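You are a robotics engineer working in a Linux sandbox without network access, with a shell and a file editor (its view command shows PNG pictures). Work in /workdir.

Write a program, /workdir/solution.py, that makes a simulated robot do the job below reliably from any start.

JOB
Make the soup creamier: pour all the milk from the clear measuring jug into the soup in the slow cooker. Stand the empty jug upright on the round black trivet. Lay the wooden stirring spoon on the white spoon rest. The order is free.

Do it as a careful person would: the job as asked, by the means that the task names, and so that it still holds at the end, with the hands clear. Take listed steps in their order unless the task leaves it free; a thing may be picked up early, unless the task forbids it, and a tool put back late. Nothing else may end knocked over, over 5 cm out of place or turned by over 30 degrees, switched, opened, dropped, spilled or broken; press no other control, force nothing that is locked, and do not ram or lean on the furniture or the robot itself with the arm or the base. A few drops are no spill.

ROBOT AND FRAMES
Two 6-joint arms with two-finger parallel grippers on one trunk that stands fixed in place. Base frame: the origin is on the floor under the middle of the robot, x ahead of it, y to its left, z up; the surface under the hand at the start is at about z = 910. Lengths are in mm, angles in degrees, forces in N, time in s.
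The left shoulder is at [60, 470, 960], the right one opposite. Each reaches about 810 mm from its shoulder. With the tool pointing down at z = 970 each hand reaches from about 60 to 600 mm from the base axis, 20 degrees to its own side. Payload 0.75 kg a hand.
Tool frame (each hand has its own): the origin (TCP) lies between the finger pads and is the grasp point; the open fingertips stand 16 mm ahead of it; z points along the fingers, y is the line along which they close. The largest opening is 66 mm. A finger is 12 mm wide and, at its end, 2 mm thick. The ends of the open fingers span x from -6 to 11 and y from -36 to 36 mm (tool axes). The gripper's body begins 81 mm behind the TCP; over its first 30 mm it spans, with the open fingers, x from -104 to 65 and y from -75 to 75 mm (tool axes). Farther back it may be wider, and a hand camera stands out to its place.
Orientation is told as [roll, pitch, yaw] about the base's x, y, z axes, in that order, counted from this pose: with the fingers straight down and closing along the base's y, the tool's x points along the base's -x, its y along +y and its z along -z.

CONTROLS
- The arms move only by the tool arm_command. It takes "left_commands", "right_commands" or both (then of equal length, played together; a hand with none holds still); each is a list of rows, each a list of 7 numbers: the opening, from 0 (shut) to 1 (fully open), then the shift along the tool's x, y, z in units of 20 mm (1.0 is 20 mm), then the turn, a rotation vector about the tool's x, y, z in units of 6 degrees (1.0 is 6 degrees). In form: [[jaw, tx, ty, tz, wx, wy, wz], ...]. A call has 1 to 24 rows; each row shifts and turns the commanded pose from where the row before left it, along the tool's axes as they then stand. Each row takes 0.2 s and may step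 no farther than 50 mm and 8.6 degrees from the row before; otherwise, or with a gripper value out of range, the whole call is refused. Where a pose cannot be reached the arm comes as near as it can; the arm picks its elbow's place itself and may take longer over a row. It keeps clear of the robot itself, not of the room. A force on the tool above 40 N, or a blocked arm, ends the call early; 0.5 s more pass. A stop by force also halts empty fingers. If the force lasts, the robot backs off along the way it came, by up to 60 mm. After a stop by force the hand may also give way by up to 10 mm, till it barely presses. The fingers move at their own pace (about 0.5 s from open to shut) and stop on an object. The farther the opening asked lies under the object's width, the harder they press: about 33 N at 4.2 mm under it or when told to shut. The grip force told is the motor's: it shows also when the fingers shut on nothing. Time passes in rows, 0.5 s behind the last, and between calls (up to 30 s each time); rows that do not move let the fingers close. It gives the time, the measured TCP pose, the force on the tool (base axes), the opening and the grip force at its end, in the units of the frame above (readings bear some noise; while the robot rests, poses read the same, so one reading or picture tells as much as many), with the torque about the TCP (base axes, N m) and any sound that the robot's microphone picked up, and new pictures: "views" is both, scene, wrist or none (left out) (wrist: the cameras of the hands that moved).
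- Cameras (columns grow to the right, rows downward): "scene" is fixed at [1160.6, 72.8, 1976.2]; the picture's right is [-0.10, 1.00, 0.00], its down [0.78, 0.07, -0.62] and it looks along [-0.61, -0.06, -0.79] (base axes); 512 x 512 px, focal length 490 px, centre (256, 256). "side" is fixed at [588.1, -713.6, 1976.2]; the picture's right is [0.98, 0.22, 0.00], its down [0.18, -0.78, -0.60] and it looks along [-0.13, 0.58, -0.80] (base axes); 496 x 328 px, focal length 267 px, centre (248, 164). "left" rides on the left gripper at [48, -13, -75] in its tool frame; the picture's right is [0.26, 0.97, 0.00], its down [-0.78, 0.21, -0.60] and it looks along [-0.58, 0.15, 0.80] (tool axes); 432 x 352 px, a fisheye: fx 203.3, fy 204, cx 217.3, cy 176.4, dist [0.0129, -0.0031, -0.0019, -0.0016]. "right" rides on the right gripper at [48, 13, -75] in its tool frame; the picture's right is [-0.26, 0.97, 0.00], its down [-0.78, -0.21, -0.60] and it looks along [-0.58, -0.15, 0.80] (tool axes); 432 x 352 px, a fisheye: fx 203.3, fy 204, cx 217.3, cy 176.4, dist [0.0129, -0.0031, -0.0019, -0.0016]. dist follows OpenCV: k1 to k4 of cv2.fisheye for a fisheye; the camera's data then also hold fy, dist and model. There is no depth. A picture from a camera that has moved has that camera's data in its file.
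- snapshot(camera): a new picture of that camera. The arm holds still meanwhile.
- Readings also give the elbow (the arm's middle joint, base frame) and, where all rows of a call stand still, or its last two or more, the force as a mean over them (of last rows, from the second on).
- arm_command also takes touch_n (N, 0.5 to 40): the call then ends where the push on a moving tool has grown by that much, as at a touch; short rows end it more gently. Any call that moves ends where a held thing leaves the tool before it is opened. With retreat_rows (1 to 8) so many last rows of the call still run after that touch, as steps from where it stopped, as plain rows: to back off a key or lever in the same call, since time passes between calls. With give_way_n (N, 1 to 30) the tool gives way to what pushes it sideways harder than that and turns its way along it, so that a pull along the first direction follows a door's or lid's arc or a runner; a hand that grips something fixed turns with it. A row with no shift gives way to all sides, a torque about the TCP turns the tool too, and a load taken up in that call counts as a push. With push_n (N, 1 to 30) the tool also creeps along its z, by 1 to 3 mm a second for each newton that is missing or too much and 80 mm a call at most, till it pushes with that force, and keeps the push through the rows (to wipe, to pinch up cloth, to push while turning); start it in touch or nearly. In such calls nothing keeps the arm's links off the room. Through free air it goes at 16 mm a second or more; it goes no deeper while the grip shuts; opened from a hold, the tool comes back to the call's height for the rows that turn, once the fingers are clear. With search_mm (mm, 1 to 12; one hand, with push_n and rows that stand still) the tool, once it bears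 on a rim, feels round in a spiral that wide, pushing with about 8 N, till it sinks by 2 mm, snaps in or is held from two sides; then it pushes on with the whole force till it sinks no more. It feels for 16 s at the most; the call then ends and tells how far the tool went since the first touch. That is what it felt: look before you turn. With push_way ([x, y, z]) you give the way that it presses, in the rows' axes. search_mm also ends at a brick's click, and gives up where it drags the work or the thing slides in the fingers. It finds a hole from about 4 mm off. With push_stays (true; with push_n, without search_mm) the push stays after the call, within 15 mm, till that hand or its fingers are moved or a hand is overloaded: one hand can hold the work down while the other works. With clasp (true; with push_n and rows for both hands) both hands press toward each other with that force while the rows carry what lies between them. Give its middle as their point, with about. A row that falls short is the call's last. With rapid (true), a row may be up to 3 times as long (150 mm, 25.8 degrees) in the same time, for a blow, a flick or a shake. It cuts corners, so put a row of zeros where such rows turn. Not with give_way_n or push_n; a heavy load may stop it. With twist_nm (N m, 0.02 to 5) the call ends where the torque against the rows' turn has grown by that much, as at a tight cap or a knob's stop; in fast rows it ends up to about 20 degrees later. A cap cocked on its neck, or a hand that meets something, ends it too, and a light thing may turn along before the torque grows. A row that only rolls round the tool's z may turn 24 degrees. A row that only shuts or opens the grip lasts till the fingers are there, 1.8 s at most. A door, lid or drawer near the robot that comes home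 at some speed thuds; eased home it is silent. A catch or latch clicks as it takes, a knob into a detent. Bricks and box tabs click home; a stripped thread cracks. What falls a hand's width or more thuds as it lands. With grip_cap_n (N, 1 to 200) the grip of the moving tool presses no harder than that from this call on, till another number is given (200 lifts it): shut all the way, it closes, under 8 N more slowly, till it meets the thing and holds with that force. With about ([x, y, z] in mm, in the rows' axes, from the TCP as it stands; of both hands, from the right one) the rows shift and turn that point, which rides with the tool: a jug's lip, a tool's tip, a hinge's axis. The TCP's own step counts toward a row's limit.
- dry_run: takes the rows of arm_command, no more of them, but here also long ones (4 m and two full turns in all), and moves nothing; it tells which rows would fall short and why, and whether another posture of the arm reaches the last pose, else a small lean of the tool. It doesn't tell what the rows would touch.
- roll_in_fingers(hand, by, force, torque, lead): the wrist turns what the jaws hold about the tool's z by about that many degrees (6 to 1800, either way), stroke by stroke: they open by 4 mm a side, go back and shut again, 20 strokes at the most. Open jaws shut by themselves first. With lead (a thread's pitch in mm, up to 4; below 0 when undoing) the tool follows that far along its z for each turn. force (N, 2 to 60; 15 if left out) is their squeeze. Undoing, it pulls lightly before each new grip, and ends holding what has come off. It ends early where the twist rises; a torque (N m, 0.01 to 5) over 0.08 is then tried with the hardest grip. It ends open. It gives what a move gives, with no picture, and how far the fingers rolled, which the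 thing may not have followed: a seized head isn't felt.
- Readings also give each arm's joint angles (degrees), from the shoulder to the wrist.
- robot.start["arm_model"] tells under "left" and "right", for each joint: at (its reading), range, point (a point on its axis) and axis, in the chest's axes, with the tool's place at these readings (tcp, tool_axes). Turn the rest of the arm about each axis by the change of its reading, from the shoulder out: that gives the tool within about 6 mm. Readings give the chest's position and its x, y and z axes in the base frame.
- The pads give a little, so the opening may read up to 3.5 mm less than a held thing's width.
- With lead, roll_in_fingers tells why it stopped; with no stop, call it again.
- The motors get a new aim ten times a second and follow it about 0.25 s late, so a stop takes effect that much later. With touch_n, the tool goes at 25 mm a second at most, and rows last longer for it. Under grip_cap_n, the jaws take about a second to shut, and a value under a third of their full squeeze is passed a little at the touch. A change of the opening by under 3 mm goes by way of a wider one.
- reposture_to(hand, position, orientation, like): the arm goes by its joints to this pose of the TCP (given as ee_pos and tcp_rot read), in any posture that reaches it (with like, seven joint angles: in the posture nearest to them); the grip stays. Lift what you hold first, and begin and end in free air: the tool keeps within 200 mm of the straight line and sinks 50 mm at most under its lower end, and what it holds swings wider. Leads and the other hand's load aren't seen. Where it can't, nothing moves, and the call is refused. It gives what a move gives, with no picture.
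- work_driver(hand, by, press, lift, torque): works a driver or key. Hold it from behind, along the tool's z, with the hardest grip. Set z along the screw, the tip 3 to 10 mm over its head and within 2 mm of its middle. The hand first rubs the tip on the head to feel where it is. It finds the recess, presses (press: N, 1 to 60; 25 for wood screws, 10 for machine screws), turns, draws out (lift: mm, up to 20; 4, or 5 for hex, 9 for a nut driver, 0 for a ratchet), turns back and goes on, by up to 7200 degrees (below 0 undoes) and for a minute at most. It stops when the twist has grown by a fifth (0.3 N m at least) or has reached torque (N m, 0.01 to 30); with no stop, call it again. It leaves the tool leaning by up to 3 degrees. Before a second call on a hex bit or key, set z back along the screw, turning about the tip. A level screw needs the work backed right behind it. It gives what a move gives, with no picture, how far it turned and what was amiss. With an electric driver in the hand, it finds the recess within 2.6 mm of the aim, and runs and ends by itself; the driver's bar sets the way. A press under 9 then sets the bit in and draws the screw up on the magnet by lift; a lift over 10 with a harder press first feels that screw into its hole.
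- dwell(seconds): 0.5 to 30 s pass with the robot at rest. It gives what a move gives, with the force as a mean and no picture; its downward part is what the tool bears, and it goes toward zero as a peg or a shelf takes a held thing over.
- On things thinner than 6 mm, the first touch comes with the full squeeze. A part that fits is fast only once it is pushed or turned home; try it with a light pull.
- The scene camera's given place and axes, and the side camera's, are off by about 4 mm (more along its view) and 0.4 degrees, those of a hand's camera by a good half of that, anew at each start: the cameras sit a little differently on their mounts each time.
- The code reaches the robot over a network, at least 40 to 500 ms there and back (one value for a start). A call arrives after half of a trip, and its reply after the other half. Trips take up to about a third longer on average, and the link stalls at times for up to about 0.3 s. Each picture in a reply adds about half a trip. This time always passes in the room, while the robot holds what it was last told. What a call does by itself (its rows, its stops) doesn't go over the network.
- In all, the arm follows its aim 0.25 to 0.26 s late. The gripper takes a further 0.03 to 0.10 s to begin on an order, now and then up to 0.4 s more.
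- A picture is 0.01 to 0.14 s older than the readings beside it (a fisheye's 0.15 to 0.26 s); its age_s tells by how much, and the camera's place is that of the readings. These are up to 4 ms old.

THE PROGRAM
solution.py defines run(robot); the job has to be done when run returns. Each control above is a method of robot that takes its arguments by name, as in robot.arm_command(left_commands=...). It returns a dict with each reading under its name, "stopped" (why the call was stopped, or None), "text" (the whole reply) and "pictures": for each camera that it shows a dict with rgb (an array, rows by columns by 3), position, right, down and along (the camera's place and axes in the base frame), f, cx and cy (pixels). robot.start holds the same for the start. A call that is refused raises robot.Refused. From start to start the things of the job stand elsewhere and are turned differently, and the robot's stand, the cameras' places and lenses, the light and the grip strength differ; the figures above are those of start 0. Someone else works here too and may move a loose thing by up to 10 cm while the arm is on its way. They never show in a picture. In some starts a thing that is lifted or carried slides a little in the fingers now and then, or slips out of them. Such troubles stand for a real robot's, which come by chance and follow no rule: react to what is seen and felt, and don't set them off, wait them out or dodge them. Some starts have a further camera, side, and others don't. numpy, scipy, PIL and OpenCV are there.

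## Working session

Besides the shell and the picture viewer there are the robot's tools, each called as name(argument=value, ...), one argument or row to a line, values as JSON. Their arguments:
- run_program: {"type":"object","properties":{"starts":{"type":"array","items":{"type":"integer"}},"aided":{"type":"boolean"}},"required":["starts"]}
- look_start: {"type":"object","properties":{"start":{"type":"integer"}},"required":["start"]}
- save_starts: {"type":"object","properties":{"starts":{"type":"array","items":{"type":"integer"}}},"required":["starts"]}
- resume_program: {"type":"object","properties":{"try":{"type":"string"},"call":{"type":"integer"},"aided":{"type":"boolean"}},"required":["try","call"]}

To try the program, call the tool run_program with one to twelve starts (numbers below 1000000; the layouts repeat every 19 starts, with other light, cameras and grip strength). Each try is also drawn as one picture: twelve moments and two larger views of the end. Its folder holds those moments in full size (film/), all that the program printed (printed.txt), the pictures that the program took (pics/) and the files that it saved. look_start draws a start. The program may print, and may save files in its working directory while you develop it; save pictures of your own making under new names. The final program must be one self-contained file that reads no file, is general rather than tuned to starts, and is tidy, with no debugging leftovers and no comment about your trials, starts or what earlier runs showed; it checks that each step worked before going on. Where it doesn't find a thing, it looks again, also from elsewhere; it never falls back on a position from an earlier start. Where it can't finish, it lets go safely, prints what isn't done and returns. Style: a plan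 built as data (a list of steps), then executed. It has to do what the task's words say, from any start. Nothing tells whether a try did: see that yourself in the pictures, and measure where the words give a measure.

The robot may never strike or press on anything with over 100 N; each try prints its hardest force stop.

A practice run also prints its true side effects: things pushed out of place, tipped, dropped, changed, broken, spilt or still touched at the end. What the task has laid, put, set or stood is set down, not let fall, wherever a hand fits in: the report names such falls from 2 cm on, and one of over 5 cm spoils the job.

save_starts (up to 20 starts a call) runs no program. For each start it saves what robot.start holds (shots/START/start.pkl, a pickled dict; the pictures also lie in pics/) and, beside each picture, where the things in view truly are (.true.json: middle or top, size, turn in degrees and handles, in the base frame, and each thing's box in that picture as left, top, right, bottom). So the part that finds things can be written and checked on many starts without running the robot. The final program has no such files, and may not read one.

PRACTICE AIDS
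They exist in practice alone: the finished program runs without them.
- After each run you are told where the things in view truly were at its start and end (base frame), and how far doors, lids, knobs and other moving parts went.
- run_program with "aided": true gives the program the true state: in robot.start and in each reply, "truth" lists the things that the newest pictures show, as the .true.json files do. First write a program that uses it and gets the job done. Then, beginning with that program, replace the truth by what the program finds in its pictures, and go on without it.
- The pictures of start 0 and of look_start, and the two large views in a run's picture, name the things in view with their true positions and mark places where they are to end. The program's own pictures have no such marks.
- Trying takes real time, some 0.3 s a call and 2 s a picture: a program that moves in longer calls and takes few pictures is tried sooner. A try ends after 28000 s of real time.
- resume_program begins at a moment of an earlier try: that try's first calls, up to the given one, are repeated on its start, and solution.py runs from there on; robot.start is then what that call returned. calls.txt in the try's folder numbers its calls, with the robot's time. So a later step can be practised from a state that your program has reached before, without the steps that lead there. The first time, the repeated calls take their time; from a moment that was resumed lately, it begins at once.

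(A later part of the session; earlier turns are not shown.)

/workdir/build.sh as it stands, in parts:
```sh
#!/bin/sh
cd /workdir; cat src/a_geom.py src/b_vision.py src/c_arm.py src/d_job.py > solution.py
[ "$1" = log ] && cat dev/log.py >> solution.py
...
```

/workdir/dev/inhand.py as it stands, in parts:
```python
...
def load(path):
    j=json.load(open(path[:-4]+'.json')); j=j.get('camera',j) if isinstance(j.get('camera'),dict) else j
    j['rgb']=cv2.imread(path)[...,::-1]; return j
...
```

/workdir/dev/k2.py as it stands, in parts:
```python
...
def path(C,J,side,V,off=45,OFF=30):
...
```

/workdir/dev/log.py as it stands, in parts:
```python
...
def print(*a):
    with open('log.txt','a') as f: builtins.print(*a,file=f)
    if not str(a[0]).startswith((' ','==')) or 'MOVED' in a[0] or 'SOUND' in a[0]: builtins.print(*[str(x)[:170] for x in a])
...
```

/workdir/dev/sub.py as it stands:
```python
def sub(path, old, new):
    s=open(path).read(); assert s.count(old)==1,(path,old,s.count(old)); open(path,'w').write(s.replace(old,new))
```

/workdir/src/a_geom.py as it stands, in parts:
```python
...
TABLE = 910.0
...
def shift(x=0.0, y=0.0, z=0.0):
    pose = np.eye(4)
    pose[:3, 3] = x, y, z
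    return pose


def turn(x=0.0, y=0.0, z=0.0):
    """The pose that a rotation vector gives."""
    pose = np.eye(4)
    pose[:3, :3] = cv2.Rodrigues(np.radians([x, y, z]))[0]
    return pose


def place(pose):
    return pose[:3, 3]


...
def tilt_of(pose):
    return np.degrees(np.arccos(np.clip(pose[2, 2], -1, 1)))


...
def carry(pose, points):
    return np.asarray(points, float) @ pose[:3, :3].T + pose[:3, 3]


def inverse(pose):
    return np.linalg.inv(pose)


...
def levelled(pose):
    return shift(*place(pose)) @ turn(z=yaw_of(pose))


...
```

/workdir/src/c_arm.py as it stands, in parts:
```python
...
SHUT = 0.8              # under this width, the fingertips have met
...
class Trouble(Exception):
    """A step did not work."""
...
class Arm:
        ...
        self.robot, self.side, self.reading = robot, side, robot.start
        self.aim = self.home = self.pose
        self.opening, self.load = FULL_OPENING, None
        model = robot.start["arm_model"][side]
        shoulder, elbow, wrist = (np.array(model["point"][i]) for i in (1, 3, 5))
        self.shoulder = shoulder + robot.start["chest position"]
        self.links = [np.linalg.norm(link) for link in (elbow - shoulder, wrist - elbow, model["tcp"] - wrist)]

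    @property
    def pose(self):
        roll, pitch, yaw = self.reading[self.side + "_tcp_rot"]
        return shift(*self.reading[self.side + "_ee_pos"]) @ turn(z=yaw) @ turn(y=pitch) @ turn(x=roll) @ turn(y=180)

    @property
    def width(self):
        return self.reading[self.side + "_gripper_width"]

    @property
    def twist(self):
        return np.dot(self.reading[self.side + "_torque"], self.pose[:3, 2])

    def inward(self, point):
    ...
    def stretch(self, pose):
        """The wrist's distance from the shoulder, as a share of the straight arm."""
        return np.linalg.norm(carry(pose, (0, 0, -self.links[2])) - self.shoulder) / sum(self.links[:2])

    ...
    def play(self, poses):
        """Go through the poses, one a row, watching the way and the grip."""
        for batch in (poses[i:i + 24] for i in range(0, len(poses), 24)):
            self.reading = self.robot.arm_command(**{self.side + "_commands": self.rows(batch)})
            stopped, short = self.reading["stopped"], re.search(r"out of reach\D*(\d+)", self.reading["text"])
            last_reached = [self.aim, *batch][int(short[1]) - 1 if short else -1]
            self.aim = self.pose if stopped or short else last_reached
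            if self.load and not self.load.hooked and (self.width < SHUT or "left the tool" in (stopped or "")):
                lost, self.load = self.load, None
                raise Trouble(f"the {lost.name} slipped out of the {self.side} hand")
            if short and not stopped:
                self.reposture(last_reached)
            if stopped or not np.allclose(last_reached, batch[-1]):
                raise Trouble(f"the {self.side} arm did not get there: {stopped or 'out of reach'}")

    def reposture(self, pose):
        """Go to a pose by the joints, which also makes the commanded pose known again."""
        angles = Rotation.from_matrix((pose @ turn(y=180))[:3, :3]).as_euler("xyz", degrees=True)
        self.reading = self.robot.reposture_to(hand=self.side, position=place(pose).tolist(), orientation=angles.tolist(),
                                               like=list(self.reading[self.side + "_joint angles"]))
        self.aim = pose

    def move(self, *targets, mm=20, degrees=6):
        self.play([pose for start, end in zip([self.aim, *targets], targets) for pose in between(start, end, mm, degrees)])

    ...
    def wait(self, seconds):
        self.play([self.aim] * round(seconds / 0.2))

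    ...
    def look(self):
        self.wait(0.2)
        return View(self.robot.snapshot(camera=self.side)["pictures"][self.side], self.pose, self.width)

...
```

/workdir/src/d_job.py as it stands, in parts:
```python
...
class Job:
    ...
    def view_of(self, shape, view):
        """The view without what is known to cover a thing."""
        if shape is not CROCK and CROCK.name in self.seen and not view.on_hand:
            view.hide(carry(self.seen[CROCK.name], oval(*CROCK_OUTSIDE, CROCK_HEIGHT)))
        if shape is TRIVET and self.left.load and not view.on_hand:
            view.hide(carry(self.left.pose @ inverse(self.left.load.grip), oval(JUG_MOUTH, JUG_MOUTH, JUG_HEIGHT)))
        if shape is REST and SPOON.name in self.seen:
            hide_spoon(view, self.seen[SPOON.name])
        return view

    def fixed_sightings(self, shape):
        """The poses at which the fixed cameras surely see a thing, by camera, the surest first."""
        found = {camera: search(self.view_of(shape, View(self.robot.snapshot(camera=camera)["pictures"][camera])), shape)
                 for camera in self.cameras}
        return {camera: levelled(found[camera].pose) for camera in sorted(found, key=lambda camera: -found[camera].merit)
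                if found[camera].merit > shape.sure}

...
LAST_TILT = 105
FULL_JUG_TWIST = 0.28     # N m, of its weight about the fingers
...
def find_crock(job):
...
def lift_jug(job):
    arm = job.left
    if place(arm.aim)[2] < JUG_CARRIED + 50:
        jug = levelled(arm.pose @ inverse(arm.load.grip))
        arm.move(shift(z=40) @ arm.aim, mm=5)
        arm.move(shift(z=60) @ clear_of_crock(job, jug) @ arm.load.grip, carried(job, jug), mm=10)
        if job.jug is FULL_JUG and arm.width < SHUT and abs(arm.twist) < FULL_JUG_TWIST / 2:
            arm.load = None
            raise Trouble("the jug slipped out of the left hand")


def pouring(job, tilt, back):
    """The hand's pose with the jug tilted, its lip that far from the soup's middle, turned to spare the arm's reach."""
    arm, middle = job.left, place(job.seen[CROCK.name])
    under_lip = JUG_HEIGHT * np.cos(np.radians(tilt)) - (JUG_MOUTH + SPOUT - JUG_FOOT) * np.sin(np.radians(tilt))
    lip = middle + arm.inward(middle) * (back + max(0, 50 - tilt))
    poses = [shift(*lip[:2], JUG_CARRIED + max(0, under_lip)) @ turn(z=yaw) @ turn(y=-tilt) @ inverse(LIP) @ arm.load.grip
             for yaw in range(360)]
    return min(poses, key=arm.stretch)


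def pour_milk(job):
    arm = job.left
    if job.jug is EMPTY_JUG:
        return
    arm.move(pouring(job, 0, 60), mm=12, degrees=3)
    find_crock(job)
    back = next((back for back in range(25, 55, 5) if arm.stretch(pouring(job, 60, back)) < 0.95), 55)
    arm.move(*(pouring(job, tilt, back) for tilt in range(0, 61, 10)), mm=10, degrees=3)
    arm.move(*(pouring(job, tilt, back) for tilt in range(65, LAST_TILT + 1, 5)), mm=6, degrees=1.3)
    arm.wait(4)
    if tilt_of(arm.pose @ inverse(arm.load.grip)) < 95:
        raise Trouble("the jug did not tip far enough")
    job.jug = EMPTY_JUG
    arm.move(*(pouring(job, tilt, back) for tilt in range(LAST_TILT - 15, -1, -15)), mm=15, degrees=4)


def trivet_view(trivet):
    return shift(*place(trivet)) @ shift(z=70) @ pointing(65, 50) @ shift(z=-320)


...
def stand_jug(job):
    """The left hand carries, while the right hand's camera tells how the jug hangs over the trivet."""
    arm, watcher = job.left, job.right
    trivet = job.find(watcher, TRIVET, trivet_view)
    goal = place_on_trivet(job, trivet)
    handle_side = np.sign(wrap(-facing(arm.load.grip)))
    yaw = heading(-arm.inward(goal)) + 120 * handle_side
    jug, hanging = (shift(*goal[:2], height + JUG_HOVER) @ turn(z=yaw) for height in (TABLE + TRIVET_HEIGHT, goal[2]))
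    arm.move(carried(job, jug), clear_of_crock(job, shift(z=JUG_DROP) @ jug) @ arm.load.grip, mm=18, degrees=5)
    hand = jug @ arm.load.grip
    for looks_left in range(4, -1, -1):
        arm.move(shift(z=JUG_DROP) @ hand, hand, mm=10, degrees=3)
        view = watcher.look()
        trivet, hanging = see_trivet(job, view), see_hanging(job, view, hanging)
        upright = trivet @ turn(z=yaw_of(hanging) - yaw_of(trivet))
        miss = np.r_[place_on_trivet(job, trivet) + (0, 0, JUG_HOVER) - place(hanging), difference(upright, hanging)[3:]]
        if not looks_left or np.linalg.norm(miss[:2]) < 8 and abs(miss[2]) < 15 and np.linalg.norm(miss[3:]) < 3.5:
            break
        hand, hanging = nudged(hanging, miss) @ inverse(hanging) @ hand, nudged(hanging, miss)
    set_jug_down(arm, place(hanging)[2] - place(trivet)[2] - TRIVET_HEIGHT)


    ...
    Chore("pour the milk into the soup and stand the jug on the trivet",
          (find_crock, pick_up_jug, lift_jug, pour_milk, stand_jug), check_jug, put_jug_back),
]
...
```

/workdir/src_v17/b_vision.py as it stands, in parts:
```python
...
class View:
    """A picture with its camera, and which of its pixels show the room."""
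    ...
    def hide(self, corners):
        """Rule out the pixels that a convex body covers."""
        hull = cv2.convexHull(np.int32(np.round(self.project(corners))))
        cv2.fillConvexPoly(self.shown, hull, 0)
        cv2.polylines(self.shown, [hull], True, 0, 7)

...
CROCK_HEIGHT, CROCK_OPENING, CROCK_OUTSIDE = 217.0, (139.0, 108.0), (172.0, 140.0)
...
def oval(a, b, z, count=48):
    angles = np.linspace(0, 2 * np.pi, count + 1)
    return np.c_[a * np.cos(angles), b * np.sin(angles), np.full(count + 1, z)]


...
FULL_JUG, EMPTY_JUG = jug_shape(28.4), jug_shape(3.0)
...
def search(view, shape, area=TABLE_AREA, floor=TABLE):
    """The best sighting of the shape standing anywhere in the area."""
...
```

run_program(
  starts=[104,69,47],
  aided=true,
)

```text
start 104: the program ran to its end; ended at 394 s after 296 calls; force stops 0; side effects: none; picture: runs/049_start104/film.png
truly, at the start (base frame, mm): measuring jug middle [380.0, 215.0, 983.0], turned 90.0 degrees; stoneware crock middle [650.0, 300.0, 1055.0], turned 76.0 degrees; trivet middle [420.0, -30.0, 920.0], turned 90.0 degrees; wooden spoon middle [349.0, -322.0, 916.0], turned -91.0 degrees; spoon rest middle [517.0, -318.0, 925.0], turned 81.0 degrees; pepper shaker middle [360.0, -530.0, 954.0], turned 130.0 degrees; carrot piece middle [590.0, 401.0, 1094.0], turned 76.0 degrees; potato chunk middle [583.0, 361.0, 1093.0], turned 76.0 degrees; potato chunk middle [593.0, 399.0, 1072.0], turned 76.0 degrees; carrot piece middle [574.0, 323.0, 1093.0], turned 76.0 degrees; potato chunk middle [592.0, 361.0, 1072.0], turned 76.0 degrees; beef crumble middle [600.0, 363.0, 1094.0], turned 76.0 degrees; potato chunk middle [591.0, 361.0, 1040.0], turned 76.0 degrees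; potato chunk middle [589.0, 325.0, 1072.0], turned 76.0 degrees; carrot piece middle [603.0, 335.0, 1094.0], turned 76.0 degrees; melting cheese piece middle [626.0, 398.0, 1097.0], turned 76.0 degrees
truly, at the end (base frame, mm): measuring jug middle [428.0, -16.0, 1001.0], turned 71.0 degrees; stoneware crock middle [650.0, 300.0, 1055.0], turned 76.0 degrees; trivet middle [420.0, -30.0, 920.0], turned 90.0 degrees; wooden spoon middle [521.0, -333.0, 931.0], turned 80.0 degrees; spoon rest middle [517.0, -317.0, 925.0], turned 81.0 degrees; pepper shaker middle [360.0, -530.0, 954.0], turned 130.0 degrees; carrot piece middle [590.0, 401.0, 1094.0], turned 76.0 degrees; potato chunk middle [583.0, 361.0, 1093.0], turned 76.0 degrees; potato chunk middle [593.0, 399.0, 1072.0], turned 76.0 degrees; carrot piece middle [574.0, 323.0, 1093.0], turned 76.0 degrees; potato chunk middle [592.0, 361.0, 1072.0], turned 76.0 degrees; beef crumble middle [600.0, 363.0, 1094.0], turned 76.0 degrees; potato chunk middle [591.0, 361.0, 1040.0], turned 76.0 degrees; potato chunk middle [589.0, 325.0, 1072.0], turned 76.0 degrees; carrot piece middle [603.0, 335.0, 1094.0], turned 76.0 degrees; melting cheese piece middle [626.0, 398.0, 1097.0], turned 76.0 degrees
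truly, parts that move: left lid clip turns from 90 (shut) to 16 (open) degrees: 16 at the start, 16 to 16 on the way, 16 at the end; right lid clip turns from 90 (shut) to 16 (open) degrees: 16 at the start, 16 to 16 on the way, 16 at the end
lay spoon: the wooden spoon slipped out of the right hand
Done: lay the spoon on the spoon rest.
Done: pour the milk into the soup and stand the jug on the trivet.

start 69: the program ran to its end; ended at 339 s after 228 calls; force stops 0; side effects: none; picture: runs/049_start69/film.png
truly, at the start (base frame, mm): measuring jug middle [380.0, 165.0, 983.0], turned 90.0 degrees; stoneware crock middle [650.0, 250.0, 1055.0], turned 76.0 degrees; trivet middle [420.0, -80.0, 920.0], turned 90.0 degrees; wooden spoon middle [399.0, -350.0, 917.0], turned 90.0 degrees; spoon rest middle [529.0, -323.0, 925.0], turned -96.0 degrees; pepper shaker middle [360.0, -580.0, 954.0], turned 130.0 degrees; carrot piece middle [590.0, 351.0, 1094.0], turned 76.0 degrees; potato chunk middle [583.0, 311.0, 1093.0], turned 76.0 degrees; potato chunk middle [592.0, 311.0, 1072.0], turned 76.0 degrees; beef crumble middle [600.0, 313.0, 1094.0], turned 76.0 degrees; potato chunk middle [591.0, 311.0, 1040.0], turned 76.0 degrees; melting cheese piece middle [626.0, 348.0, 1097.0], turned 76.0 degrees; potato chunk middle [589.0, 275.0, 1072.0], turned 76.0 degrees; carrot piece middle [603.0, 285.0, 1094.0], turned 76.0 degrees; slow cooker cord middle [348.0, 345.0, 822.0]; potato chunk middle [597.0, 263.0, 1094.0], turned 76.0 degrees
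truly, at the end (base frame, mm): measuring jug middle [424.0, -74.0, 1001.0], turned 58.0 degrees; stoneware crock middle [650.0, 250.0, 1055.0], turned 76.0 degrees; trivet middle [420.0, -80.0, 920.0], turned 90.0 degrees; wooden spoon middle [531.0, -311.0, 932.0], turned -97.0 degrees; spoon rest middle [530.0, -323.0, 925.0], turned -97.0 degrees; pepper shaker middle [360.0, -580.0, 954.0], turned 130.0 degrees; carrot piece middle [590.0, 351.0, 1094.0], turned 76.0 degrees; potato chunk middle [583.0, 311.0, 1093.0], turned 76.0 degrees; potato chunk middle [592.0, 311.0, 1072.0], turned 76.0 degrees; beef crumble middle [600.0, 313.0, 1094.0], turned 76.0 degrees; potato chunk middle [591.0, 311.0, 1040.0], turned 76.0 degrees; melting cheese piece middle [626.0, 348.0, 1097.0], turned 76.0 degrees; potato chunk middle [589.0, 275.0, 1072.0], turned 76.0 degrees; slow cooker cord middle [348.0, 345.0, 822.0]; carrot piece middle [603.0, 285.0, 1094.0], turned 76.0 degrees; potato chunk middle [596.0, 263.0, 1094.0], turned 76.0 degrees
truly, parts that move: left lid clip turns from 90 (shut) to 16 (open) degrees: 16 at the start, 16 to 16 on the way, 16 at the end; right lid clip turns from 90 (shut) to 16 (open) degrees: 16 at the start, 16 to 16 on the way, 16 at the end
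lay spoon: the wooden spoon slipped out of the right hand
Done: lay the spoon on the spoon rest.
Done: pour the milk into the soup and stand the jug on the trivet.

start 47: the program ran to its end; ended at 232 s after 169 calls; force stops 0; side effects: none; picture: runs/049_start47/film.png
truly, at the start (base frame, mm): measuring jug middle [380.0, 215.0, 983.0], turned 90.0 degrees; stoneware crock middle [650.0, 300.0, 1055.0], turned 76.0 degrees; trivet middle [420.0, -30.0, 920.0], turned 90.0 degrees; wooden spoon middle [349.0, -322.0, 916.0], turned -91.0 degrees; spoon rest middle [517.0, -318.0, 925.0], turned 81.0 degrees; pepper shaker middle [360.0, -530.0, 954.0], turned 130.0 degrees; carrot piece middle [590.0, 401.0, 1094.0], turned 76.0 degrees; potato chunk middle [583.0, 361.0, 1093.0], turned 76.0 degrees; potato chunk middle [593.0, 399.0, 1072.0], turned 76.0 degrees; carrot piece middle [574.0, 323.0, 1093.0], turned 76.0 degrees; potato chunk middle [592.0, 361.0, 1072.0], turned 76.0 degrees; beef crumble middle [600.0, 363.0, 1094.0], turned 76.0 degrees; potato chunk middle [589.0, 325.0, 1072.0], turned 76.0 degrees; carrot piece middle [603.0, 335.0, 1094.0], turned 76.0 degrees; melting cheese piece middle [626.0, 398.0, 1097.0], turned 76.0 degrees; potato chunk middle [597.0, 313.0, 1094.0], turned 76.0 degrees
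truly, at the end (base frame, mm): measuring jug middle [427.0, -23.0, 1001.0], turned 68.0 degrees; stoneware crock middle [650.0, 300.0, 1055.0], turned 76.0 degrees; trivet middle [419.0, -31.0, 920.0], turned 90.0 degrees; wooden spoon middle [520.0, -335.0, 932.0], turned 81.0 degrees; spoon rest middle [518.0, -318.0, 925.0], turned 82.0 degrees; pepper shaker middle [360.0, -530.0, 954.0], turned 130.0 degrees; carrot piece middle [590.0, 401.0, 1094.0], turned 76.0 degrees; potato chunk middle [583.0, 361.0, 1093.0], turned 76.0 degrees; potato chunk middle [593.0, 399.0, 1072.0], turned 76.0 degrees; carrot piece middle [574.0, 323.0, 1093.0], turned 76.0 degrees; potato chunk middle [592.0, 361.0, 1072.0], turned 76.0 degrees; beef crumble middle [600.0, 363.0, 1094.0], turned 76.0 degrees; potato chunk middle [589.0, 325.0, 1072.0], turned 76.0 degrees; carrot piece middle [603.0, 335.0, 1094.0], turned 76.0 degrees; melting cheese piece middle [626.0, 398.0, 1097.0], turned 76.0 degrees; potato chunk middle [597.0, 313.0, 1094.0], turned 76.0 degrees
truly, parts that move: left lid clip turns from 90 (shut) to 16 (open) degrees: 16 at the start, 16 to 16 on the way, 16 at the end; right lid clip turns from 90 (shut) to 16 (open) degrees: 16 at the start, 16 to 16 on the way, 16 at the end
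Done: lay the spoon on the spoon rest.
Done: pour the milk into the soup and stand the jug on the trivet.
```

```bash
cd /workdir; for s in 104 69 47; do echo "== $s"; sed -n '/== pick_up_jug/,$p' runs/049_start$s/log.txt | grep -E "^==|left (grasped|move|lower|released)|MOVED|SOUND" | sed -E 's/err \[[^]]*\]//; s/q \[[^]]*\]//; s/F \[[^]]*\]//' | cut -c1-170; done
```

```text
== 104
== pick_up_jug
   left move t 256 [ 219.6  204.5 1176.9]   tw 0.05 gf 0.0 w 65.9    
   left move t 260 [ 290.7  270.5 1143.4]   tw 0.03 gf 0.1 w 65.9    
   left move t 264 [ 293.9  283.4 1054.9]   tw -0.01 gf 0.1 w 65.9    
   left move t 283 [ 387.9  266.4 1014.4]   tw -0.03 gf 33.0 w 6.6    
   left grasped t 283 [ 387.9  266.4 1014.4]   tw -0.03 gf 33.0 w 6.6   true [392. 192. 984.] yaw 90.0 tilt 2 z [909.0, 1059.0] 
== lift_jug
   left move t 285 [ 389.6  266.1 1038.7]   tw 0.33 gf 32.4 w 6.0   true [ 393.5  193.  1000. ] yaw 92.0 tilt 5 z [918.0, 1082.0] 
   left move t 291 [ 385.8  266.3 1289. ]   tw 0.29 gf 33.4 w 6.0   true [ 381.8  184.  1245. ] yaw 89.0 tilt 5 z [1164.0, 1325.0] 
== pour_milk
   left move t 296 [ 481.1  484.  1276.4]   tw 0.40 gf 32.4 w 6.0   true [ 520.6  407.6 1233. ] yaw 118.0 tilt 5 z [1153.0, 1313.0] 
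   left move t 305 [ 620.2  430.4 1349.1]   tw 0.09 gf 33.0 w 6.0   true [ 614.8  411.  1252. ] yaw 89.0 tilt 60 z [1136.0, 1369.0] 
   left move t 317 [ 642.9  294.5 1329.6]   tw -0.03 gf 32.8 w 5.2   true [ 668.1  362.4 1250. ] yaw -107.0 tilt 100 z [1148.0, 1351.0] 
   left move t 322 [ 642.2  295.  1329.9]   tw -0.02 gf 33.1 w 5.2   true [ 667.1  362.4 1250. ] yaw -107.0 tilt 100 z [1148.0, 1351.0] 
   left move t 330 [ 513.7  476.1 1274. ]   tw 0.22 gf 33.1 w 4.3   true [ 546.8  395.8 1235. ] yaw 119.0 tilt 9 z [1153.0, 1317.0] 
== stand_jug
   left move t 344 [ 462.9   55.2 1120.1]   tw 0.09 gf 33.2 w 4.4   true [ 430.2  -10.2 1089. ] yaw 70.0 tilt 6 z [1009.0, 1169.0] 
   left move t 353 [ 449.4   38.3 1075.2]   tw 0.10 gf 32.9 w 4.4   true [ 422.2  -27.2 1047. ] yaw 70.0 tilt 1 z [972.0, 1121.0] 
   left lower t 359 [ 448.8   38.4 1072.5]   tw 0.07 gf 33.3 w 4.4   true [ 422.2  -26.2 1044. ] yaw 70.0 tilt 1 z [969.0, 1118.0] 
   left lower t 360 [ 448.3   39.1 1069. ]   tw 0.07 gf 33.4 w 4.4   true [ 421.2  -26.2 1040. ] yaw 70.0 tilt 1 z [966.0, 1115.0] 
   left lower t 361 [ 448.1   39.3 1065. ]   tw 0.09 gf 32.9 w 4.4   true [ 421.2  -26.2 1037. ] yaw 70.0 tilt 1 z [962.0, 1111.0] 
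   left lower t 362 [ 448.1   38.5 1060. ]   tw 0.07 gf 33.0 w 4.4   true [ 421.2  -26.2 1032. ] yaw 70.0 tilt 1 z [957.0, 1106.0] 
   left lower t 363 [ 448.1   37.9 1056.6]   tw 0.08 gf 33.1 w 4.4   true [ 421.2  -27.2 1028. ] yaw 70.0 tilt 1 z [954.0, 1103.0] 
   left lower t 364 [ 448.    38.5 1052.4]   tw 0.08 gf 33.8 w 4.4   true [ 421.2  -26.2 1024. ] yaw 70.0 tilt 1 z [950.0, 1099.0] 
   left lower t 364 [ 448.7   38.2 1049. ]   tw 0.11 gf 33.2 w 4.4   true [ 422.2  -26.2 1021. ] yaw 70.0 tilt 1 z [946.0, 1096.0] 
   left lower t 365 [ 448.7   38.9 1045.8]   tw 0.10 gf 32.5 w 4.4   true [ 422.2  -26.2 1018. ] yaw 70.0 tilt 1 z [943.0, 1092.0] 
   left lower t 366 [ 448.    38.6 1041.4]   tw 0.05 gf 32.9 w 4.4   true [ 421.2  -26.2 1014. ] yaw 70.0 tilt 1 z [939.0, 1088.0] 
   left lower t 367 [ 448.2   38.4 1037.1]   tw 0.11 gf 32.6 w 4.4   true [ 422.2  -26.2 1009. ] yaw 70.0 tilt 1 z [935.0, 1084.0] 
   left lower t 368 [ 448.3   38.5 1033.3]   tw 0.14 gf 33.6 w 4.4   true [ 422.2  -26.2 1006. ] yaw 70.0 tilt 1 z [931.0, 1081.0] 
   left lower t 368 [ 448.5   38.2 1030.9]   tw 0.09 gf 33.1 w 4.4   true [ 422.2  -27.2 1003. ] yaw 70.0 tilt 1 z [929.0, 1078.0] 
   left lower t 369 [ 449.1   38.3 1029. ]   tw 0.03 gf 33.4 w 4.4   true [ 423.2  -27.2 1002. ] yaw 70.0 tilt 2 z [927.0, 1078.0] 
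   left lower t 370 [ 449.3   39.3 1028.8]   tw -0.21 gf 32.7 w 4.4   true [ 423.4  -26.2 1002. ] yaw 71.0 tilt 2 z [926.0, 1078.0] 
   left released t 372 [ 448.8   39.  1026.7]   tw 0.05 gf 0.1 w 32.2    
   left move t 375 [ 410.    54.7 1018.9]   tw 0.09 gf 0.1 w 32.2    
   left move t 380 [ 298.7  465.3 1156. ]   tw -0.02 gf 0.1 w 66.2    
== check_jug
== park
== check_spoon
== park
== 69
== pick_up_jug
   left move t 196 [ 210.5  148.8 1183.9]   tw 0.07 gf 0.0 w 65.9    
   left move t 200 [ 266.4  237.3 1125.3]   tw -0.11 gf 0.0 w 65.9    
   left move t 204 [ 285.   244.4 1048.2]   tw 0.00 gf 0.1 w 65.9    
   left move t 221 [ 384.6  243.9 1014.8]   tw -0.02 gf 32.6 w 6.9    
   left grasped t 221 [ 384.6  243.9 1014.8]   tw -0.02 gf 32.6 w 6.9   true [382.2 149.  983. ] yaw 91.0 tilt 1 z [910.0, 1057.0] 
== lift_jug
   left move t 224 [ 385.7  242.2 1039.6]   tw 0.34 gf 32.6 w 6.6   true [ 384.5  150.  1002. ] yaw 92.0 tilt 4 z [923.0, 1081.0] 
   left move t 230 [ 380.   239.2 1289.8]   tw 0.28 gf 32.8 w 6.6   true [ 379.5  147.  1251. ] yaw 92.0 tilt 4 z [1171.0, 1331.0] 
== pour_milk
   left move t 235 [ 495.3  439.7 1279.8]   tw 0.34 gf 32.4 w 6.6   true [ 525.   351.9 1241. ] yaw 111.0 tilt 4 z [1162.0, 1320.0] 
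   left move t 244 [ 609.7  381.2 1353.8]   tw 0.05 gf 32.5 w 6.6   true [ 603.8  358.  1266. ] yaw 89.0 tilt 62 z [1154.0, 1378.0] 
   left move t 256 [ 619.2  242.8 1333.6]   tw -0.03 gf 32.8 w 6.5   true [ 653.6  301.4 1263. ] yaw -118.0 tilt 106 z [1157.0, 1369.0] 
   left move t 261 [ 618.7  243.3 1333.9]   tw -0.04 gf 32.7 w 6.5   true [ 653.6  302.4 1263. ] yaw -118.0 tilt 105 z [1157.0, 1369.0] 
   left move t 270 [ 508.3  435.6 1275.1]   tw 0.07 gf 32.8 w 6.0   true [ 538.2  347.  1237. ] yaw 112.0 tilt 3 z [1160.0, 1315.0] 
== stand_jug
   left move t 284 [ 467.5  -22.8 1116. ]   tw 0.00 gf 32.8 w 6.2   true [ 419.2 -101.2 1079. ] yaw 61.0 tilt 3 z [1001.0, 1156.0] 
   left move t 294 [ 467.9   -9.5 1075.8]   tw 0.02 gf 33.0 w 5.9   true [ 417.2  -86.2 1039. ] yaw 61.0 tilt 5 z [958.0, 1120.0] 
   left lower t 300 [ 468.3   -9.1 1075.1]   tw 0.04 gf 33.3 w 5.9   true [ 418.2  -86.2 1038. ] yaw 61.0 tilt 5 z [957.0, 1119.0] 
   left lower t 301 [ 467.8   -7.7 1070.1]   tw 0.05 gf 32.7 w 5.9   true [ 417.2  -85.2 1033. ] yaw 61.0 tilt 5 z [953.0, 1114.0] 
   left lower t 302 [ 467.9   -7.7 1070.1]   tw 0.06 gf 33.3 w 5.9   true [ 417.2  -85.2 1034. ] yaw 61.0 tilt 5 z [953.0, 1114.0] 
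   left lower t 303 [ 467.4   -7.5 1068.8]   tw 0.05 gf 32.7 w 5.9   true [ 417.2  -85.2 1032. ] yaw 61.0 tilt 4 z [952.0, 1112.0] 
   left lower t 304 [ 467.5   -7.  1065.9]   tw 0.04 gf 33.2 w 5.9   true [ 417.2  -84.2 1029. ] yaw 61.0 tilt 4 z [950.0, 1109.0] 
   left lower t 304 [ 467.5   -7.2 1062. ]   tw 0.04 gf 32.2 w 5.9   true [ 417.2  -85.2 1026. ] yaw 61.0 tilt 4 z [946.0, 1106.0] 
   left lower t 306 [ 467.8   -7.1 1057.5]   tw 0.05 gf 32.4 w 5.9   true [ 417.2  -85.2 1021. ] yaw 61.0 tilt 4 z [941.0, 1101.0] 
   left lower t 306 [ 467.9   -7.5 1053.9]   tw 0.03 gf 33.1 w 5.9   true [ 417.2  -85.2 1017. ] yaw 61.0 tilt 4 z [938.0, 1097.0] 
   left lower t 307 [ 467.2   -7.  1050.1]   tw 0.06 gf 33.0 w 5.9   true [ 417.2  -84.2 1014. ] yaw 61.0 tilt 4 z [934.0, 1093.0] 
   left lower t 308 [ 467.6   -7.6 1045.1]   tw 0.03 gf 33.5 w 5.9   true [ 417.2  -85.2 1009. ] yaw 61.0 tilt 4 z [929.0, 1089.0] 
   left lower t 309 [ 467.2   -7.4 1041.7]   tw 0.03 gf 33.2 w 5.9   true [ 417.2  -85.2 1005. ] yaw 61.0 tilt 4 z [926.0, 1085.0] 
   left lower t 310 [ 467.    -7.7 1040.2]   tw -0.07 gf 33.1 w 5.9   true [ 417.2  -85.2 1005. ] yaw 61.0 tilt 4 z [926.0, 1084.0] 
   left lower t 311 [ 467.1   -7.3 1038.9]   tw -0.17 gf 33.4 w 5.9   true [ 417.2  -85.2 1004. ] yaw 61.0 tilt 3 z [927.0, 1082.0] 
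   left lower t 312 [ 467.2   -6.5 1037.6]   tw -0.21 gf 32.7 w 5.9   true [ 417.4  -85.4 1004. ] yaw 62.0 tilt 3 z [927.0, 1081.0] 
   left released t 314 [ 467.3   -6.4 1037.8]   tw -0.05 gf 0.0 w 32.1    
   left move t 318 [ 430.7   12.2 1023.7]   tw -0.09 gf 0.1 w 32.1    
   left move t 324 [ 296.7  467.  1157.8]   tw -0.02 gf 0.2 w 65.9    
== check_jug
== park
== check_spoon
== park
== 47
== pick_up_jug
   left move t 102 [ 214.6  195.8 1181.9]   tw 0.03 gf 0.0 w 66.0    
   left move t 106 [ 284.2  274.5 1142.1]   tw -0.03 gf 0.1 w 66.0    
   left move t 110 [ 289.6  286.8 1053.8]   tw -0.01 gf 0.1 w 66.0    
   left move t 125 [ 384.5  273.  1012.4]   tw 0.08 gf 32.3 w 8.0    
   left grasped t 125 [ 384.5  273.  1012.4]   tw 0.08 gf 32.3 w 8.0   true [388.8 198.  983. ] yaw 89.0 tilt 1 z [909.0, 1057.0] 
== lift_jug
   left move t 127 [ 385.5  272.8 1037.3]   tw 0.32 gf 33.2 w 7.9   true [388.8 201.  996. ] yaw 89.0 tilt 6 z [914.0, 1078.0] 
   left move t 134 [ 375.1  272.9 1287.5]   tw 0.29 gf 33.4 w 8.0   true [ 372.  193. 1240.] yaw 86.0 tilt 6 z [1157.0, 1322.0] 
== pour_milk
   left move t 138 [ 482.9  480.9 1275.2]   tw 0.30 gf 33.7 w 8.0   true [ 524.1  407.4 1228. ] yaw 116.0 tilt 5 z [1146.0, 1309.0] 
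   left move t 147 [ 619.4  425.4 1349.3]   tw 0.05 gf 33.6 w 8.0   true [ 615.3  410.1 1252. ] yaw 83.0 tilt 62 z [1138.0, 1366.0] 
   left move t 159 [ 639.9  292.8 1330.5]   tw -0.13 gf 32.8 w 7.7   true [ 673.4  361.6 1253. ] yaw -104.0 tilt 104 z [1145.0, 1362.0] 
   left move t 163 [ 639.   292.9 1330.2]   tw -0.09 gf 32.7 w 7.6   true [ 672.4  361.6 1253. ] yaw -104.0 tilt 104 z [1144.0, 1361.0] 
   left move t 172 [ 511.6  474.7 1272.9]   tw 0.12 gf 32.8 w 7.7   true [ 554.4  402.5 1227. ] yaw 117.0 tilt 4 z [1147.0, 1307.0] 
== stand_jug
   left move t 185 [ 459.1   54.8 1118.5]   tw 0.12 gf 33.1 w 7.8   true [ 437.5  -11.9 1080. ] yaw 67.0 tilt 6 z [997.0, 1163.0] 
   left move t 193 [ 445.3   40.  1078.3]   tw 0.07 gf 33.2 w 7.7   true [ 419.8  -29.  1047. ] yaw 68.0 tilt 1 z [972.0, 1122.0] 
   left lower t 198 [ 445.4   40.4 1077.1]   tw 0.09 gf 32.5 w 7.7   true [ 420.8  -29.  1045. ] yaw 68.0 tilt 1 z [971.0, 1120.0] 
   left lower t 199 [ 445.5   39.8 1073.1]   tw 0.05 gf 32.7 w 7.7   true [ 420.8  -29.  1042. ] yaw 68.0 tilt 1 z [967.0, 1117.0] 
   left lower t 200 [ 444.8   40.1 1069.9]   tw 0.12 gf 33.0 w 7.7   true [ 420.8  -29.  1039. ] yaw 68.0 tilt 1 z [964.0, 1113.0] 
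   left lower t 200 [ 445.    40.3 1066. ]   tw 0.07 gf 32.8 w 7.7   true [ 420.8  -28.  1035. ] yaw 68.0 tilt 1 z [960.0, 1110.0] 
   left lower t 201 [ 445.1   40.4 1061.5]   tw 0.10 gf 32.6 w 7.7   true [ 420.8  -29.  1031. ] yaw 68.0 tilt 1 z [956.0, 1105.0] 
   left lower t 202 [ 445.2   40.1 1058. ]   tw 0.08 gf 33.0 w 7.7   true [ 421.8  -29.  1027. ] yaw 68.0 tilt 1 z [953.0, 1102.0] 
   left lower t 203 [ 444.7   40.2 1054.4]   tw 0.09 gf 33.0 w 7.7   true [ 420.8  -28.  1024. ] yaw 68.0 tilt 1 z [949.0, 1099.0] 
   left lower t 203 [ 444.9   40.  1049.7]   tw 0.07 gf 33.4 w 7.7   true [ 421.8  -29.  1020. ] yaw 68.0 tilt 1 z [945.0, 1094.0] 
   left lower t 204 [ 445.    39.8 1046.3]   tw 0.07 gf 32.5 w 7.7   true [ 421.8  -29.  1016. ] yaw 68.0 tilt 1 z [942.0, 1091.0] 
   left lower t 205 [ 444.8   39.4 1041.9]   tw 0.06 gf 32.6 w 7.7   true [ 421.8  -29.  1012. ] yaw 68.0 tilt 1 z [937.0, 1087.0] 
   left lower t 206 [ 444.9   39.3 1038.5]   tw 0.11 gf 33.3 w 7.7   true [ 421.8  -29.  1009. ] yaw 68.0 tilt 1 z [934.0, 1084.0] 
   left lower t 206 [ 444.8   39.1 1034.1]   tw 0.06 gf 33.5 w 7.7   true [ 421.8  -29.  1005. ] yaw 68.0 tilt 1 z [930.0, 1080.0] 
   left lower t 207 [ 445.1   38.7 1031. ]   tw 0.06 gf 32.8 w 7.7   true [ 421.8  -30.  1002. ] yaw 68.0 tilt 2 z [927.0, 1078.0] 
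   left lower t 208 [ 445.3   38.2 1030.4]   tw 0.02 gf 32.8 w 7.8   true [ 422.8  -31.  1003. ] yaw 68.0 tilt 2 z [926.0, 1079.0] 
   left lower t 209 [ 446.3   40.9 1028.3]   tw -0.10 gf 33.1 w 7.6   true [ 424.   -29.1 1004. ] yaw 69.0 tilt 4 z [925.0, 1083.0] 
   left released t 210 [ 445.3   40.8 1027. ]   tw 0.07 gf 0.1 w 31.6    
   left move t 213 [ 406.3   57.3 1018.1]   tw -0.05 gf 0.0 w 31.6    
   left move t 219 [ 299.1  469.9 1156.1]   tw -0.03 gf 0.1 w 65.6    
== check_jug
== park
== check_spoon
== park
```

```bash
cd /workdir; cat > /tmp/e2.py <<'EOF'
exec(open('dev/sub.py').read())
D='src/d_job.py'; C='src/c_arm.py'
sub(D,'''        if job.jug is FULL_JUG and arm.width < SHUT and abs(arm.twist) < FULL_JUG_TWIST / 2:
            arm.load = None
            raise Trouble("the jug slipped out of the left hand")
''','''

def check_hold(job):
    """Fingertips that have met may still ring the handle: the jug is lost if its weight is gone or it is seen standing."""
    arm = job.left
    weightless = job.jug is FULL_JUG and abs(arm.twist) < FULL_JUG_TWIST / 2
    if arm.width < SHUT and (weightless or job.fixed_sightings(job.jug)):
        arm.load = None
        raise Trouble("the jug slipped out of the left hand")
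''')
sub(D,'''def pour_milk(job):
    arm = job.left
    if job.jug is EMPTY_JUG:
        return
    arm.move(pouring(job, 0, 60), mm=12, degrees=3)
    find_crock(job)
    back = next((back for back in range(25, 55, 5) if arm.stretch(pouring(job, 60, back)) < 0.95), 55)
    arm.move(*(pouring(job, tilt, back) for tilt in range(0, 61, 10)), mm=10, degrees=3)
    arm.move(*(pouring(job, tilt, back) for tilt in range(65, LAST_TILT + 1, 5)), mm=6, degrees=1.3)
    arm.wait(4)
    if tilt_of(arm.pose @ inverse(arm.load.grip)) < 95:
        raise Trouble("the jug did not tip far enough")
    job.jug = EMPTY_JUG
    arm.move(*(pouring(job, tilt, back) for tilt in range(LAST_TILT - 15, -1, -15)), mm=15, degrees=4)
''','''def pouring_path(job, tilts):
    back = next((back for back in range(25, 55, 5) if job.left.stretch(pouring(job, 60, back)) < 0.95), 55)
    return [pouring(job, tilt, back) for tilt in tilts]


def pour_milk(job):
    arm = job.left
    if job.jug is EMPTY_JUG:
        return
    arm.move(pouring(job, 0, 60), mm=12, degrees=3)
    find_crock(job)
    arm.move(*pouring_path(job, range(0, 61, 10)), mm=10, degrees=3)
    arm.move(*pouring_path(job, range(65, LAST_TILT + 1, 5)), mm=6, degrees=1.3)
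    arm.wait(4)
    if tilt_of(arm.load_pose) < 95:
        raise Trouble("the jug did not tip far enough")
    job.jug = EMPTY_JUG


def right_jug(job):
    """A tipped jug comes upright along the pouring path, which keeps it over the soup and clear of the rim."""
    tilt = round(tilt_of(job.left.load_pose))
    if tilt > 20:
        job.left.move(*pouring_path(job, [*range(tilt - 15, 0, -15), 0]), mm=15, degrees=4)
''')
sub(D,'''        jug = levelled(arm.pose @ inverse(arm.load.grip))
''','''        jug = levelled(arm.load_pose)
''')
sub(D,'''carry(self.left.pose @ inverse(self.left.load.grip), oval''','''carry(self.left.load_pose, oval''')
sub(C,'''    @property
    def width(self):''','''    @property
    def load_pose(self):
        return self.pose @ inverse(self.load.grip)

    @property
    def width(self):''')
sub(D,'''          (find_crock, pick_up_jug, lift_jug, pour_milk, stand_jug), check_jug, put_jug_back),''',
'''          (find_crock, pick_up_jug, lift_jug, right_jug, check_hold, pour_milk, right_jug, check_hold, stand_jug),
          check_jug, put_jug_back),''')
sub(D,'''    arm, watcher = job.left, job.right
''','''    arm, watcher, width = job.left, job.right, job.left.width
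''')
sub(D,'''        view = watcher.look()
        trivet, hanging''','''        if arm.width < SHUT <= width:
            raise Trouble("the jug has slid in the fingers")
        view = watcher.look()
        trivet, hanging''')
EOF
python3 /tmp/e2.py && ./build.sh log; grep -n "put_jug_back" -A8 src/d_job.py | head -20
```

```text
1241 solution.py
409:def put_jug_back(job):
410-    arm, jug = job.left, job.left.load.origin
411-    above = shift(z=JUG_HOVER) @ jug
412-    arm.move(carried(job, jug), clear_of_crock(job, above) @ arm.load.grip, above @ arm.load.grip, mm=15, degrees=4)
413-    arm.settle(above @ arm.load.grip)
414-    set_jug_down(arm, JUG_HOVER)
415-
416-
417-def check_jug(job):
--
453:          check_jug, put_jug_back),
454-]
455-
456-
457-def attempt(job, *steps):
458-    """Run the steps in turn, as far as they work; tells whether all did."""
459-    for step in steps:
460-        try:
461-            step(job)
```

```bash
cd /workdir; cat > /tmp/e3.py <<'EOF'
exec(open('dev/sub.py').read())
D='src/d_job.py'; C='src/c_arm.py'
s=open(D).read()
a=s.index('\n\ndef check_hold(job):'); b=s.index('\n\ndef pouring(job')
s=s[:a]+'''        if job.jug is FULL_JUG and arm.width < SHUT and abs(arm.twist) < FULL_JUG_TWIST / 2:
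            arm.drop_load()
'''+s[b:]
a=s.index('def right_jug(job):'); b=s.index('def trivet_view(')
rj=s[a:b]
s=s[:a]+'''def check_hold(job):
    """Fingertips that have met may still ring the handle; the jug is lost only if it is seen standing elsewhere."""
    if job.left.width < SHUT and job.fixed_sightings(job.jug):
        job.left.drop_load()


'''+s[b:]
s=s.replace('def pour_milk(job):',rj+'def pour_milk(job):')
s=s.replace('drop_load','report_slip')
open(D,'w').write(s)
sub(D,'''        return
    arm.move(pouring(job, 0, 60), mm=12''','''        return
    right_jug(job)
    arm.move(pouring(job, 0, 60), mm=12''')
sub(D,'''          (find_crock, pick_up_jug, lift_jug, right_jug, check_hold, pour_milk, right_jug, check_hold, stand_jug),
          check_jug, put_jug_back),''','''          (find_crock, pick_up_jug, lift_jug, pour_milk, right_jug, check_hold, stand_jug), check_jug, put_jug_back),''')
sub(C,'''                lost, self.load = self.load, None
                raise Trouble(f"the {lost.name} slipped out of the {self.side} hand")
''','''                self.report_slip()
''')
sub(C,'''    def reposture(self, pose):''','''    def report_slip(self):
        lost, self.load = self.load, None
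        raise Trouble(f"the {lost.name} slipped out of the {self.side} hand")

    def reposture(self, pose):''')
EOF
python3 /tmp/e3.py && ./build.sh; sed -n '/^def lift_jug/,/^def trivet_view/p' src/d_job.py; ls shots | wc -l; ls shots/1; ls shots/1/pics
```

```text
1160 solution.py
def lift_jug(job):
    arm = job.left
    if place(arm.aim)[2] < JUG_CARRIED + 50:
        jug = levelled(arm.load_pose)
        arm.move(shift(z=40) @ arm.aim, mm=5)
        arm.move(shift(z=60) @ clear_of_crock(job, jug) @ arm.load.grip, carried(job, jug), mm=10)
        if job.jug is FULL_JUG and arm.width < SHUT and abs(arm.twist) < FULL_JUG_TWIST / 2:
            arm.report_slip()


def pouring(job, tilt, back):
    """The hand's pose with the jug tilted, its lip that far from the soup's middle, turned to spare the arm's reach."""
    arm, middle = job.left, place(job.seen[CROCK.name])
    under_lip = JUG_HEIGHT * np.cos(np.radians(tilt)) - (JUG_MOUTH + SPOUT - JUG_FOOT) * np.sin(np.radians(tilt))
    lip = middle + arm.inward(middle) * (back + max(0, 50 - tilt))
    poses = [shift(*lip[:2], JUG_CARRIED + max(0, under_lip)) @ turn(z=yaw) @ turn(y=-tilt) @ inverse(LIP) @ arm.load.grip
             for yaw in range(360)]
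    return min(poses, key=arm.stretch)


def pouring_path(job, tilts):
    back = next((back for back in range(25, 55, 5) if job.left.stretch(pouring(job, 60, back)) < 0.95), 55)
    return [pouring(job, tilt, back) for tilt in tilts]


def right_jug(job):
    """A tipped jug comes upright along the pouring path, which keeps it over the soup and clear of the rim."""
    tilt = round(tilt_of(job.left.load_pose))
    if tilt > 20:
        job.left.move(*pouring_path(job, [*range(tilt - 15, 0, -15), 0]), mm=15, degrees=4)


def pour_milk(job):
    arm = job.left
    if job.jug is EMPTY_JUG:
        return
    right_jug(job)
    arm.move(pouring(job, 0, 60), mm=12, degrees=3)
    find_crock(job)
    arm.move(*pouring_path(job, range(0, 61, 10)), mm=10, degrees=3)
    arm.move(*pouring_path(job, range(65, LAST_TILT + 1, 5)), mm=6, degrees=1.3)
    arm.wait(4)
    if tilt_of(arm.load_pose) < 95:
        raise Trouble("the jug did not tip far enough")
    job.jug = EMPTY_JUG


def check_hold(job):
    """Fingertips that have met may still ring the handle; the jug is lost only if it is seen standing elsewhere."""
    if job.left.width < SHUT and job.fixed_sightings(job.jug):
        job.left.report_slip()


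def trivet_view(trivet):
80
pics
start.pkl
000_left.json
000_left.png
000_left.true.json
000_right.json
000_right.png
000_right.true.json
000_scene.json
000_scene.png
000_scene.true.json
000_side.json
000_side.png
000_side.true.json
```

```bash
cd /workdir; cat dev/lost.py; sed -n 1,30p dev/inhand.py; ls runs/049_start47/pics | head -60 | tr '\n' ' '; grep -A6 "== pour_milk" runs/049_start47/log.txt | cut -c1-160; ls runs/*/log.pkl | wc -l
```

```text
import sys,glob; sys.path.insert(0,'/workdir/dev')
from inhand import *
def last(r,cam): return sorted(glob.glob(f'runs/{r}/pics/*_{cam}.png'))
for r in ['042_start104']:
    for f in last(r,'scene')[-4:]+last(r,'side')[-4:]:
        s=search(View(load(f)),EMPTY_JUG); print(f,place(s.pose),'%.2f'%s.merit)
import sys,json,glob; sys.path.insert(0,'/workdir')
from solution import *
np.set_printoptions(suppress=True,precision=1,linewidth=200)
def load(path):
    j=json.load(open(path[:-4]+'.json')); j=j.get('camera',j) if isinstance(j.get('camera'),dict) else j
    j['rgb']=cv2.imread(path)[...,::-1]; return j
CAM=np.eye(4); CAM[:3,3]=48,-13,-75; CAM[:3,:3]=np.array([[0.2588,0.9659,0],[-0.776,0.208,-0.596],[-0.576,0.154,0.803]]).T
def tool_of(p):
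    C=np.eye(4); C[:3,3]=p['position']; C[:3,:3]=np.array([p['right'],p['down'],p['along']]).T
    return C@inverse(CAM)
if __name__=='__main__':
  for f,w,shape in (('runs/042_start104/pics/125_left.png',36,FULL_JUG),('runs/044_start104/pics/135_left.png',9.8,FULL_JUG),('runs/043_start104/pics/161_left.png',7.5,EMPTY_JUG)):
    p=load(f); T=tool_of(p); v=View(p,T,w)
    grip=(HOOK if w<30 else np.eye(4))@HANDLE_GRIP@pointing(-90,15)@shift(z=4)
    s=track(v,shape,T@inverse(grip),(24,24,15),(15,15,10,6,6,8))
    rel=inverse(T)@s.pose
    print(f,'fit %.2f shown %.2f'%(s.fit,s.shown),'handle pt in tool',carry(rel,(95.5,0,113)),'nominal',carry(inverse(grip),(95.5,0,113)),'rot',rotation_vector(grip@rel))
000_left.json 000_left.png 000_right.json 000_right.png 000_scene.json 000_scene.png 000_side.json 000_side.png 001_scene.json 001_scene.png 002_side.json 002_side.png 006_right.json 006_right.png 011_right.json 011_right.png 015_right.json 015_right.png 018_scene.json 018_scene.png 019_side.json 019_side.png 020_scene.json 020_scene.png 021_side.json 021_side.png 025_right.json 025_right.png 030_right.json 030_right.png 034_right.json 034_right.png 058_right.json 058_right.png 061_scene.json 061_scene.png 062_side.json 062_side.png 073_scene.json 073_scene.png 074_side.json 074_side.png 093_right.json 093_right.png 098_right.json 098_right.png 101_scene.json 101_scene.png 102_side.json 102_side.png 103_scene.json 103_scene.png 104_side.json 104_side.png 108_left.json 108_left.png 112_left.json 112_left.png 117_left.json 117_left.png == pour_milk
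   left move t 138 [ 482.9  480.9 1275.2] err [ -1.9  -2.3 -10.2] F [-13.2, 2.3, -13.4] tw 0.30 gf 33.7 w 8.0 q [ 17. -17.  94. -57.  52.  57.]  true [ 524.1  4
   #29 scene search slow cooker [654.9 297.4 917.4  77.5  -0.4   0. ] merit 0.65 fit 0.65 shown 1.00 col 0.96 true [ 650.  300. 1055.] yaw 76.0 tilt 0 z [984.0,
   #30 side search slow cooker [654.5 295.6 913.1  75.8  -0.1   0.1] merit 0.85 fit 0.85 shown 1.00 col 0.97 true [ 650.  300. 1055.] yaw 76.0 tilt 0 z [984.0, 
   left move t 147 [ 619.4  425.4 1349.3] err [  2.2  -2.9 -10.4] F [-21.3, 5.2, -20.2] tw 0.05 gf 33.6 w 8.0 q [ 16.  13.  49. -48.  51. -20.]  true [ 615.3  4
   left move t 159 [ 639.9  292.8 1330.5] err [ 14.   -4.9 -24.1] F [23.9, -4.8, 12.3] tw -0.13 gf 32.8 w 7.7 q [  16.   12.   62.    9.   15. -112.]  true [ 67
   left move t 163 [ 639.   292.9 1330.2] err [ 13.1  -4.8 -24.4] F [18.9, -3.4, 7.0] tw -0.09 gf 32.7 w 7.6 q [  16.   12.   62.    8.   15. -112.]  true [ 672
77
```

```bash
cd /workdir; cat > dev/fp.py <<'EOF'
import sys,glob,re,pickle; sys.path.insert(0,'/workdir/dev')
from inhand import *
out=[]
for lg in sorted(glob.glob('runs/*/log.txt'))[-70:]:
    d=lg[:-8]; t=open(lg).read()
    m=re.search(r'== pour_milk\n(.*?)\n==',t,re.S)
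    if not m: continue
    pics=[p for p in sorted(glob.glob(d+'/pics/*.png')) if not p.split('/')[-1].startswith('000')]
    for n,cam,x,y,yaw in re.findall(r'#(\d+) (scene|side) search slow cooker \[\s*(\S+)\s+(\S+)\s+\S+\s+(\S+)',m[1]):
        if int(n)>len(pics) or cam not in pics[int(n)-1]: continue
        v=View(load(pics[int(n)-1])); v.hide(carry(shift(float(x),float(y),TABLE)@turn(z=float(yaw)),oval(*CROCK_OUTSIDE,CROCK_HEIGHT)))
        s=search(v,EMPTY_JUG); out.append((round(s.merit,2),pics[int(n)-1],place(s.pose).round()))
out.sort(key=lambda o:-o[0]); print(len(out))
for o in out[:12]: print(o)
print(np.percentile([o[0] for o in out],[10,50,90]))
EOF
OMP_NUM_THREADS=1 timeout 550 python3 dev/fp.py
```

```text
82
(np.float64(0.6), 'runs/018_start48/pics/098_side.png', array([216., 383., 912.]))
(np.float64(0.57), 'runs/017_start26/pics/135_side.png', array([ 433., -208.,  908.]))
(np.float64(0.57), 'runs/021_start52/pics/145_side.png', array([455., -36., 908.]))
(np.float64(0.56), 'runs/017_start36/pics/128_side.png', array([741., -73., 911.]))
(np.float64(0.56), 'runs/021_start60/pics/144_side.png', array([382.,  10., 910.]))
(np.float64(0.54), 'runs/041_start74/pics/140_side.png', array([468., 266., 911.]))
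(np.float64(0.53), 'runs/016_start13/pics/200_side.png', array([414., 111., 908.]))
(np.float64(0.53), 'runs/016_start5/pics/154_side.png', array([409.,  93., 910.]))
(np.float64(0.53), 'runs/017_start26/pics/134_scene.png', array([ 539., -143.,  910.]))
(np.float64(0.53), 'runs/017_start38/pics/131_side.png', array([316., 510., 912.]))
(np.float64(0.53), 'runs/017_start39/pics/139_side.png', array([ 709., -356.,  913.]))
(np.float64(0.53), 'runs/024_start63/pics/132_scene.png', array([398., 192., 911.]))
[0.4 0.5 0.5]
```

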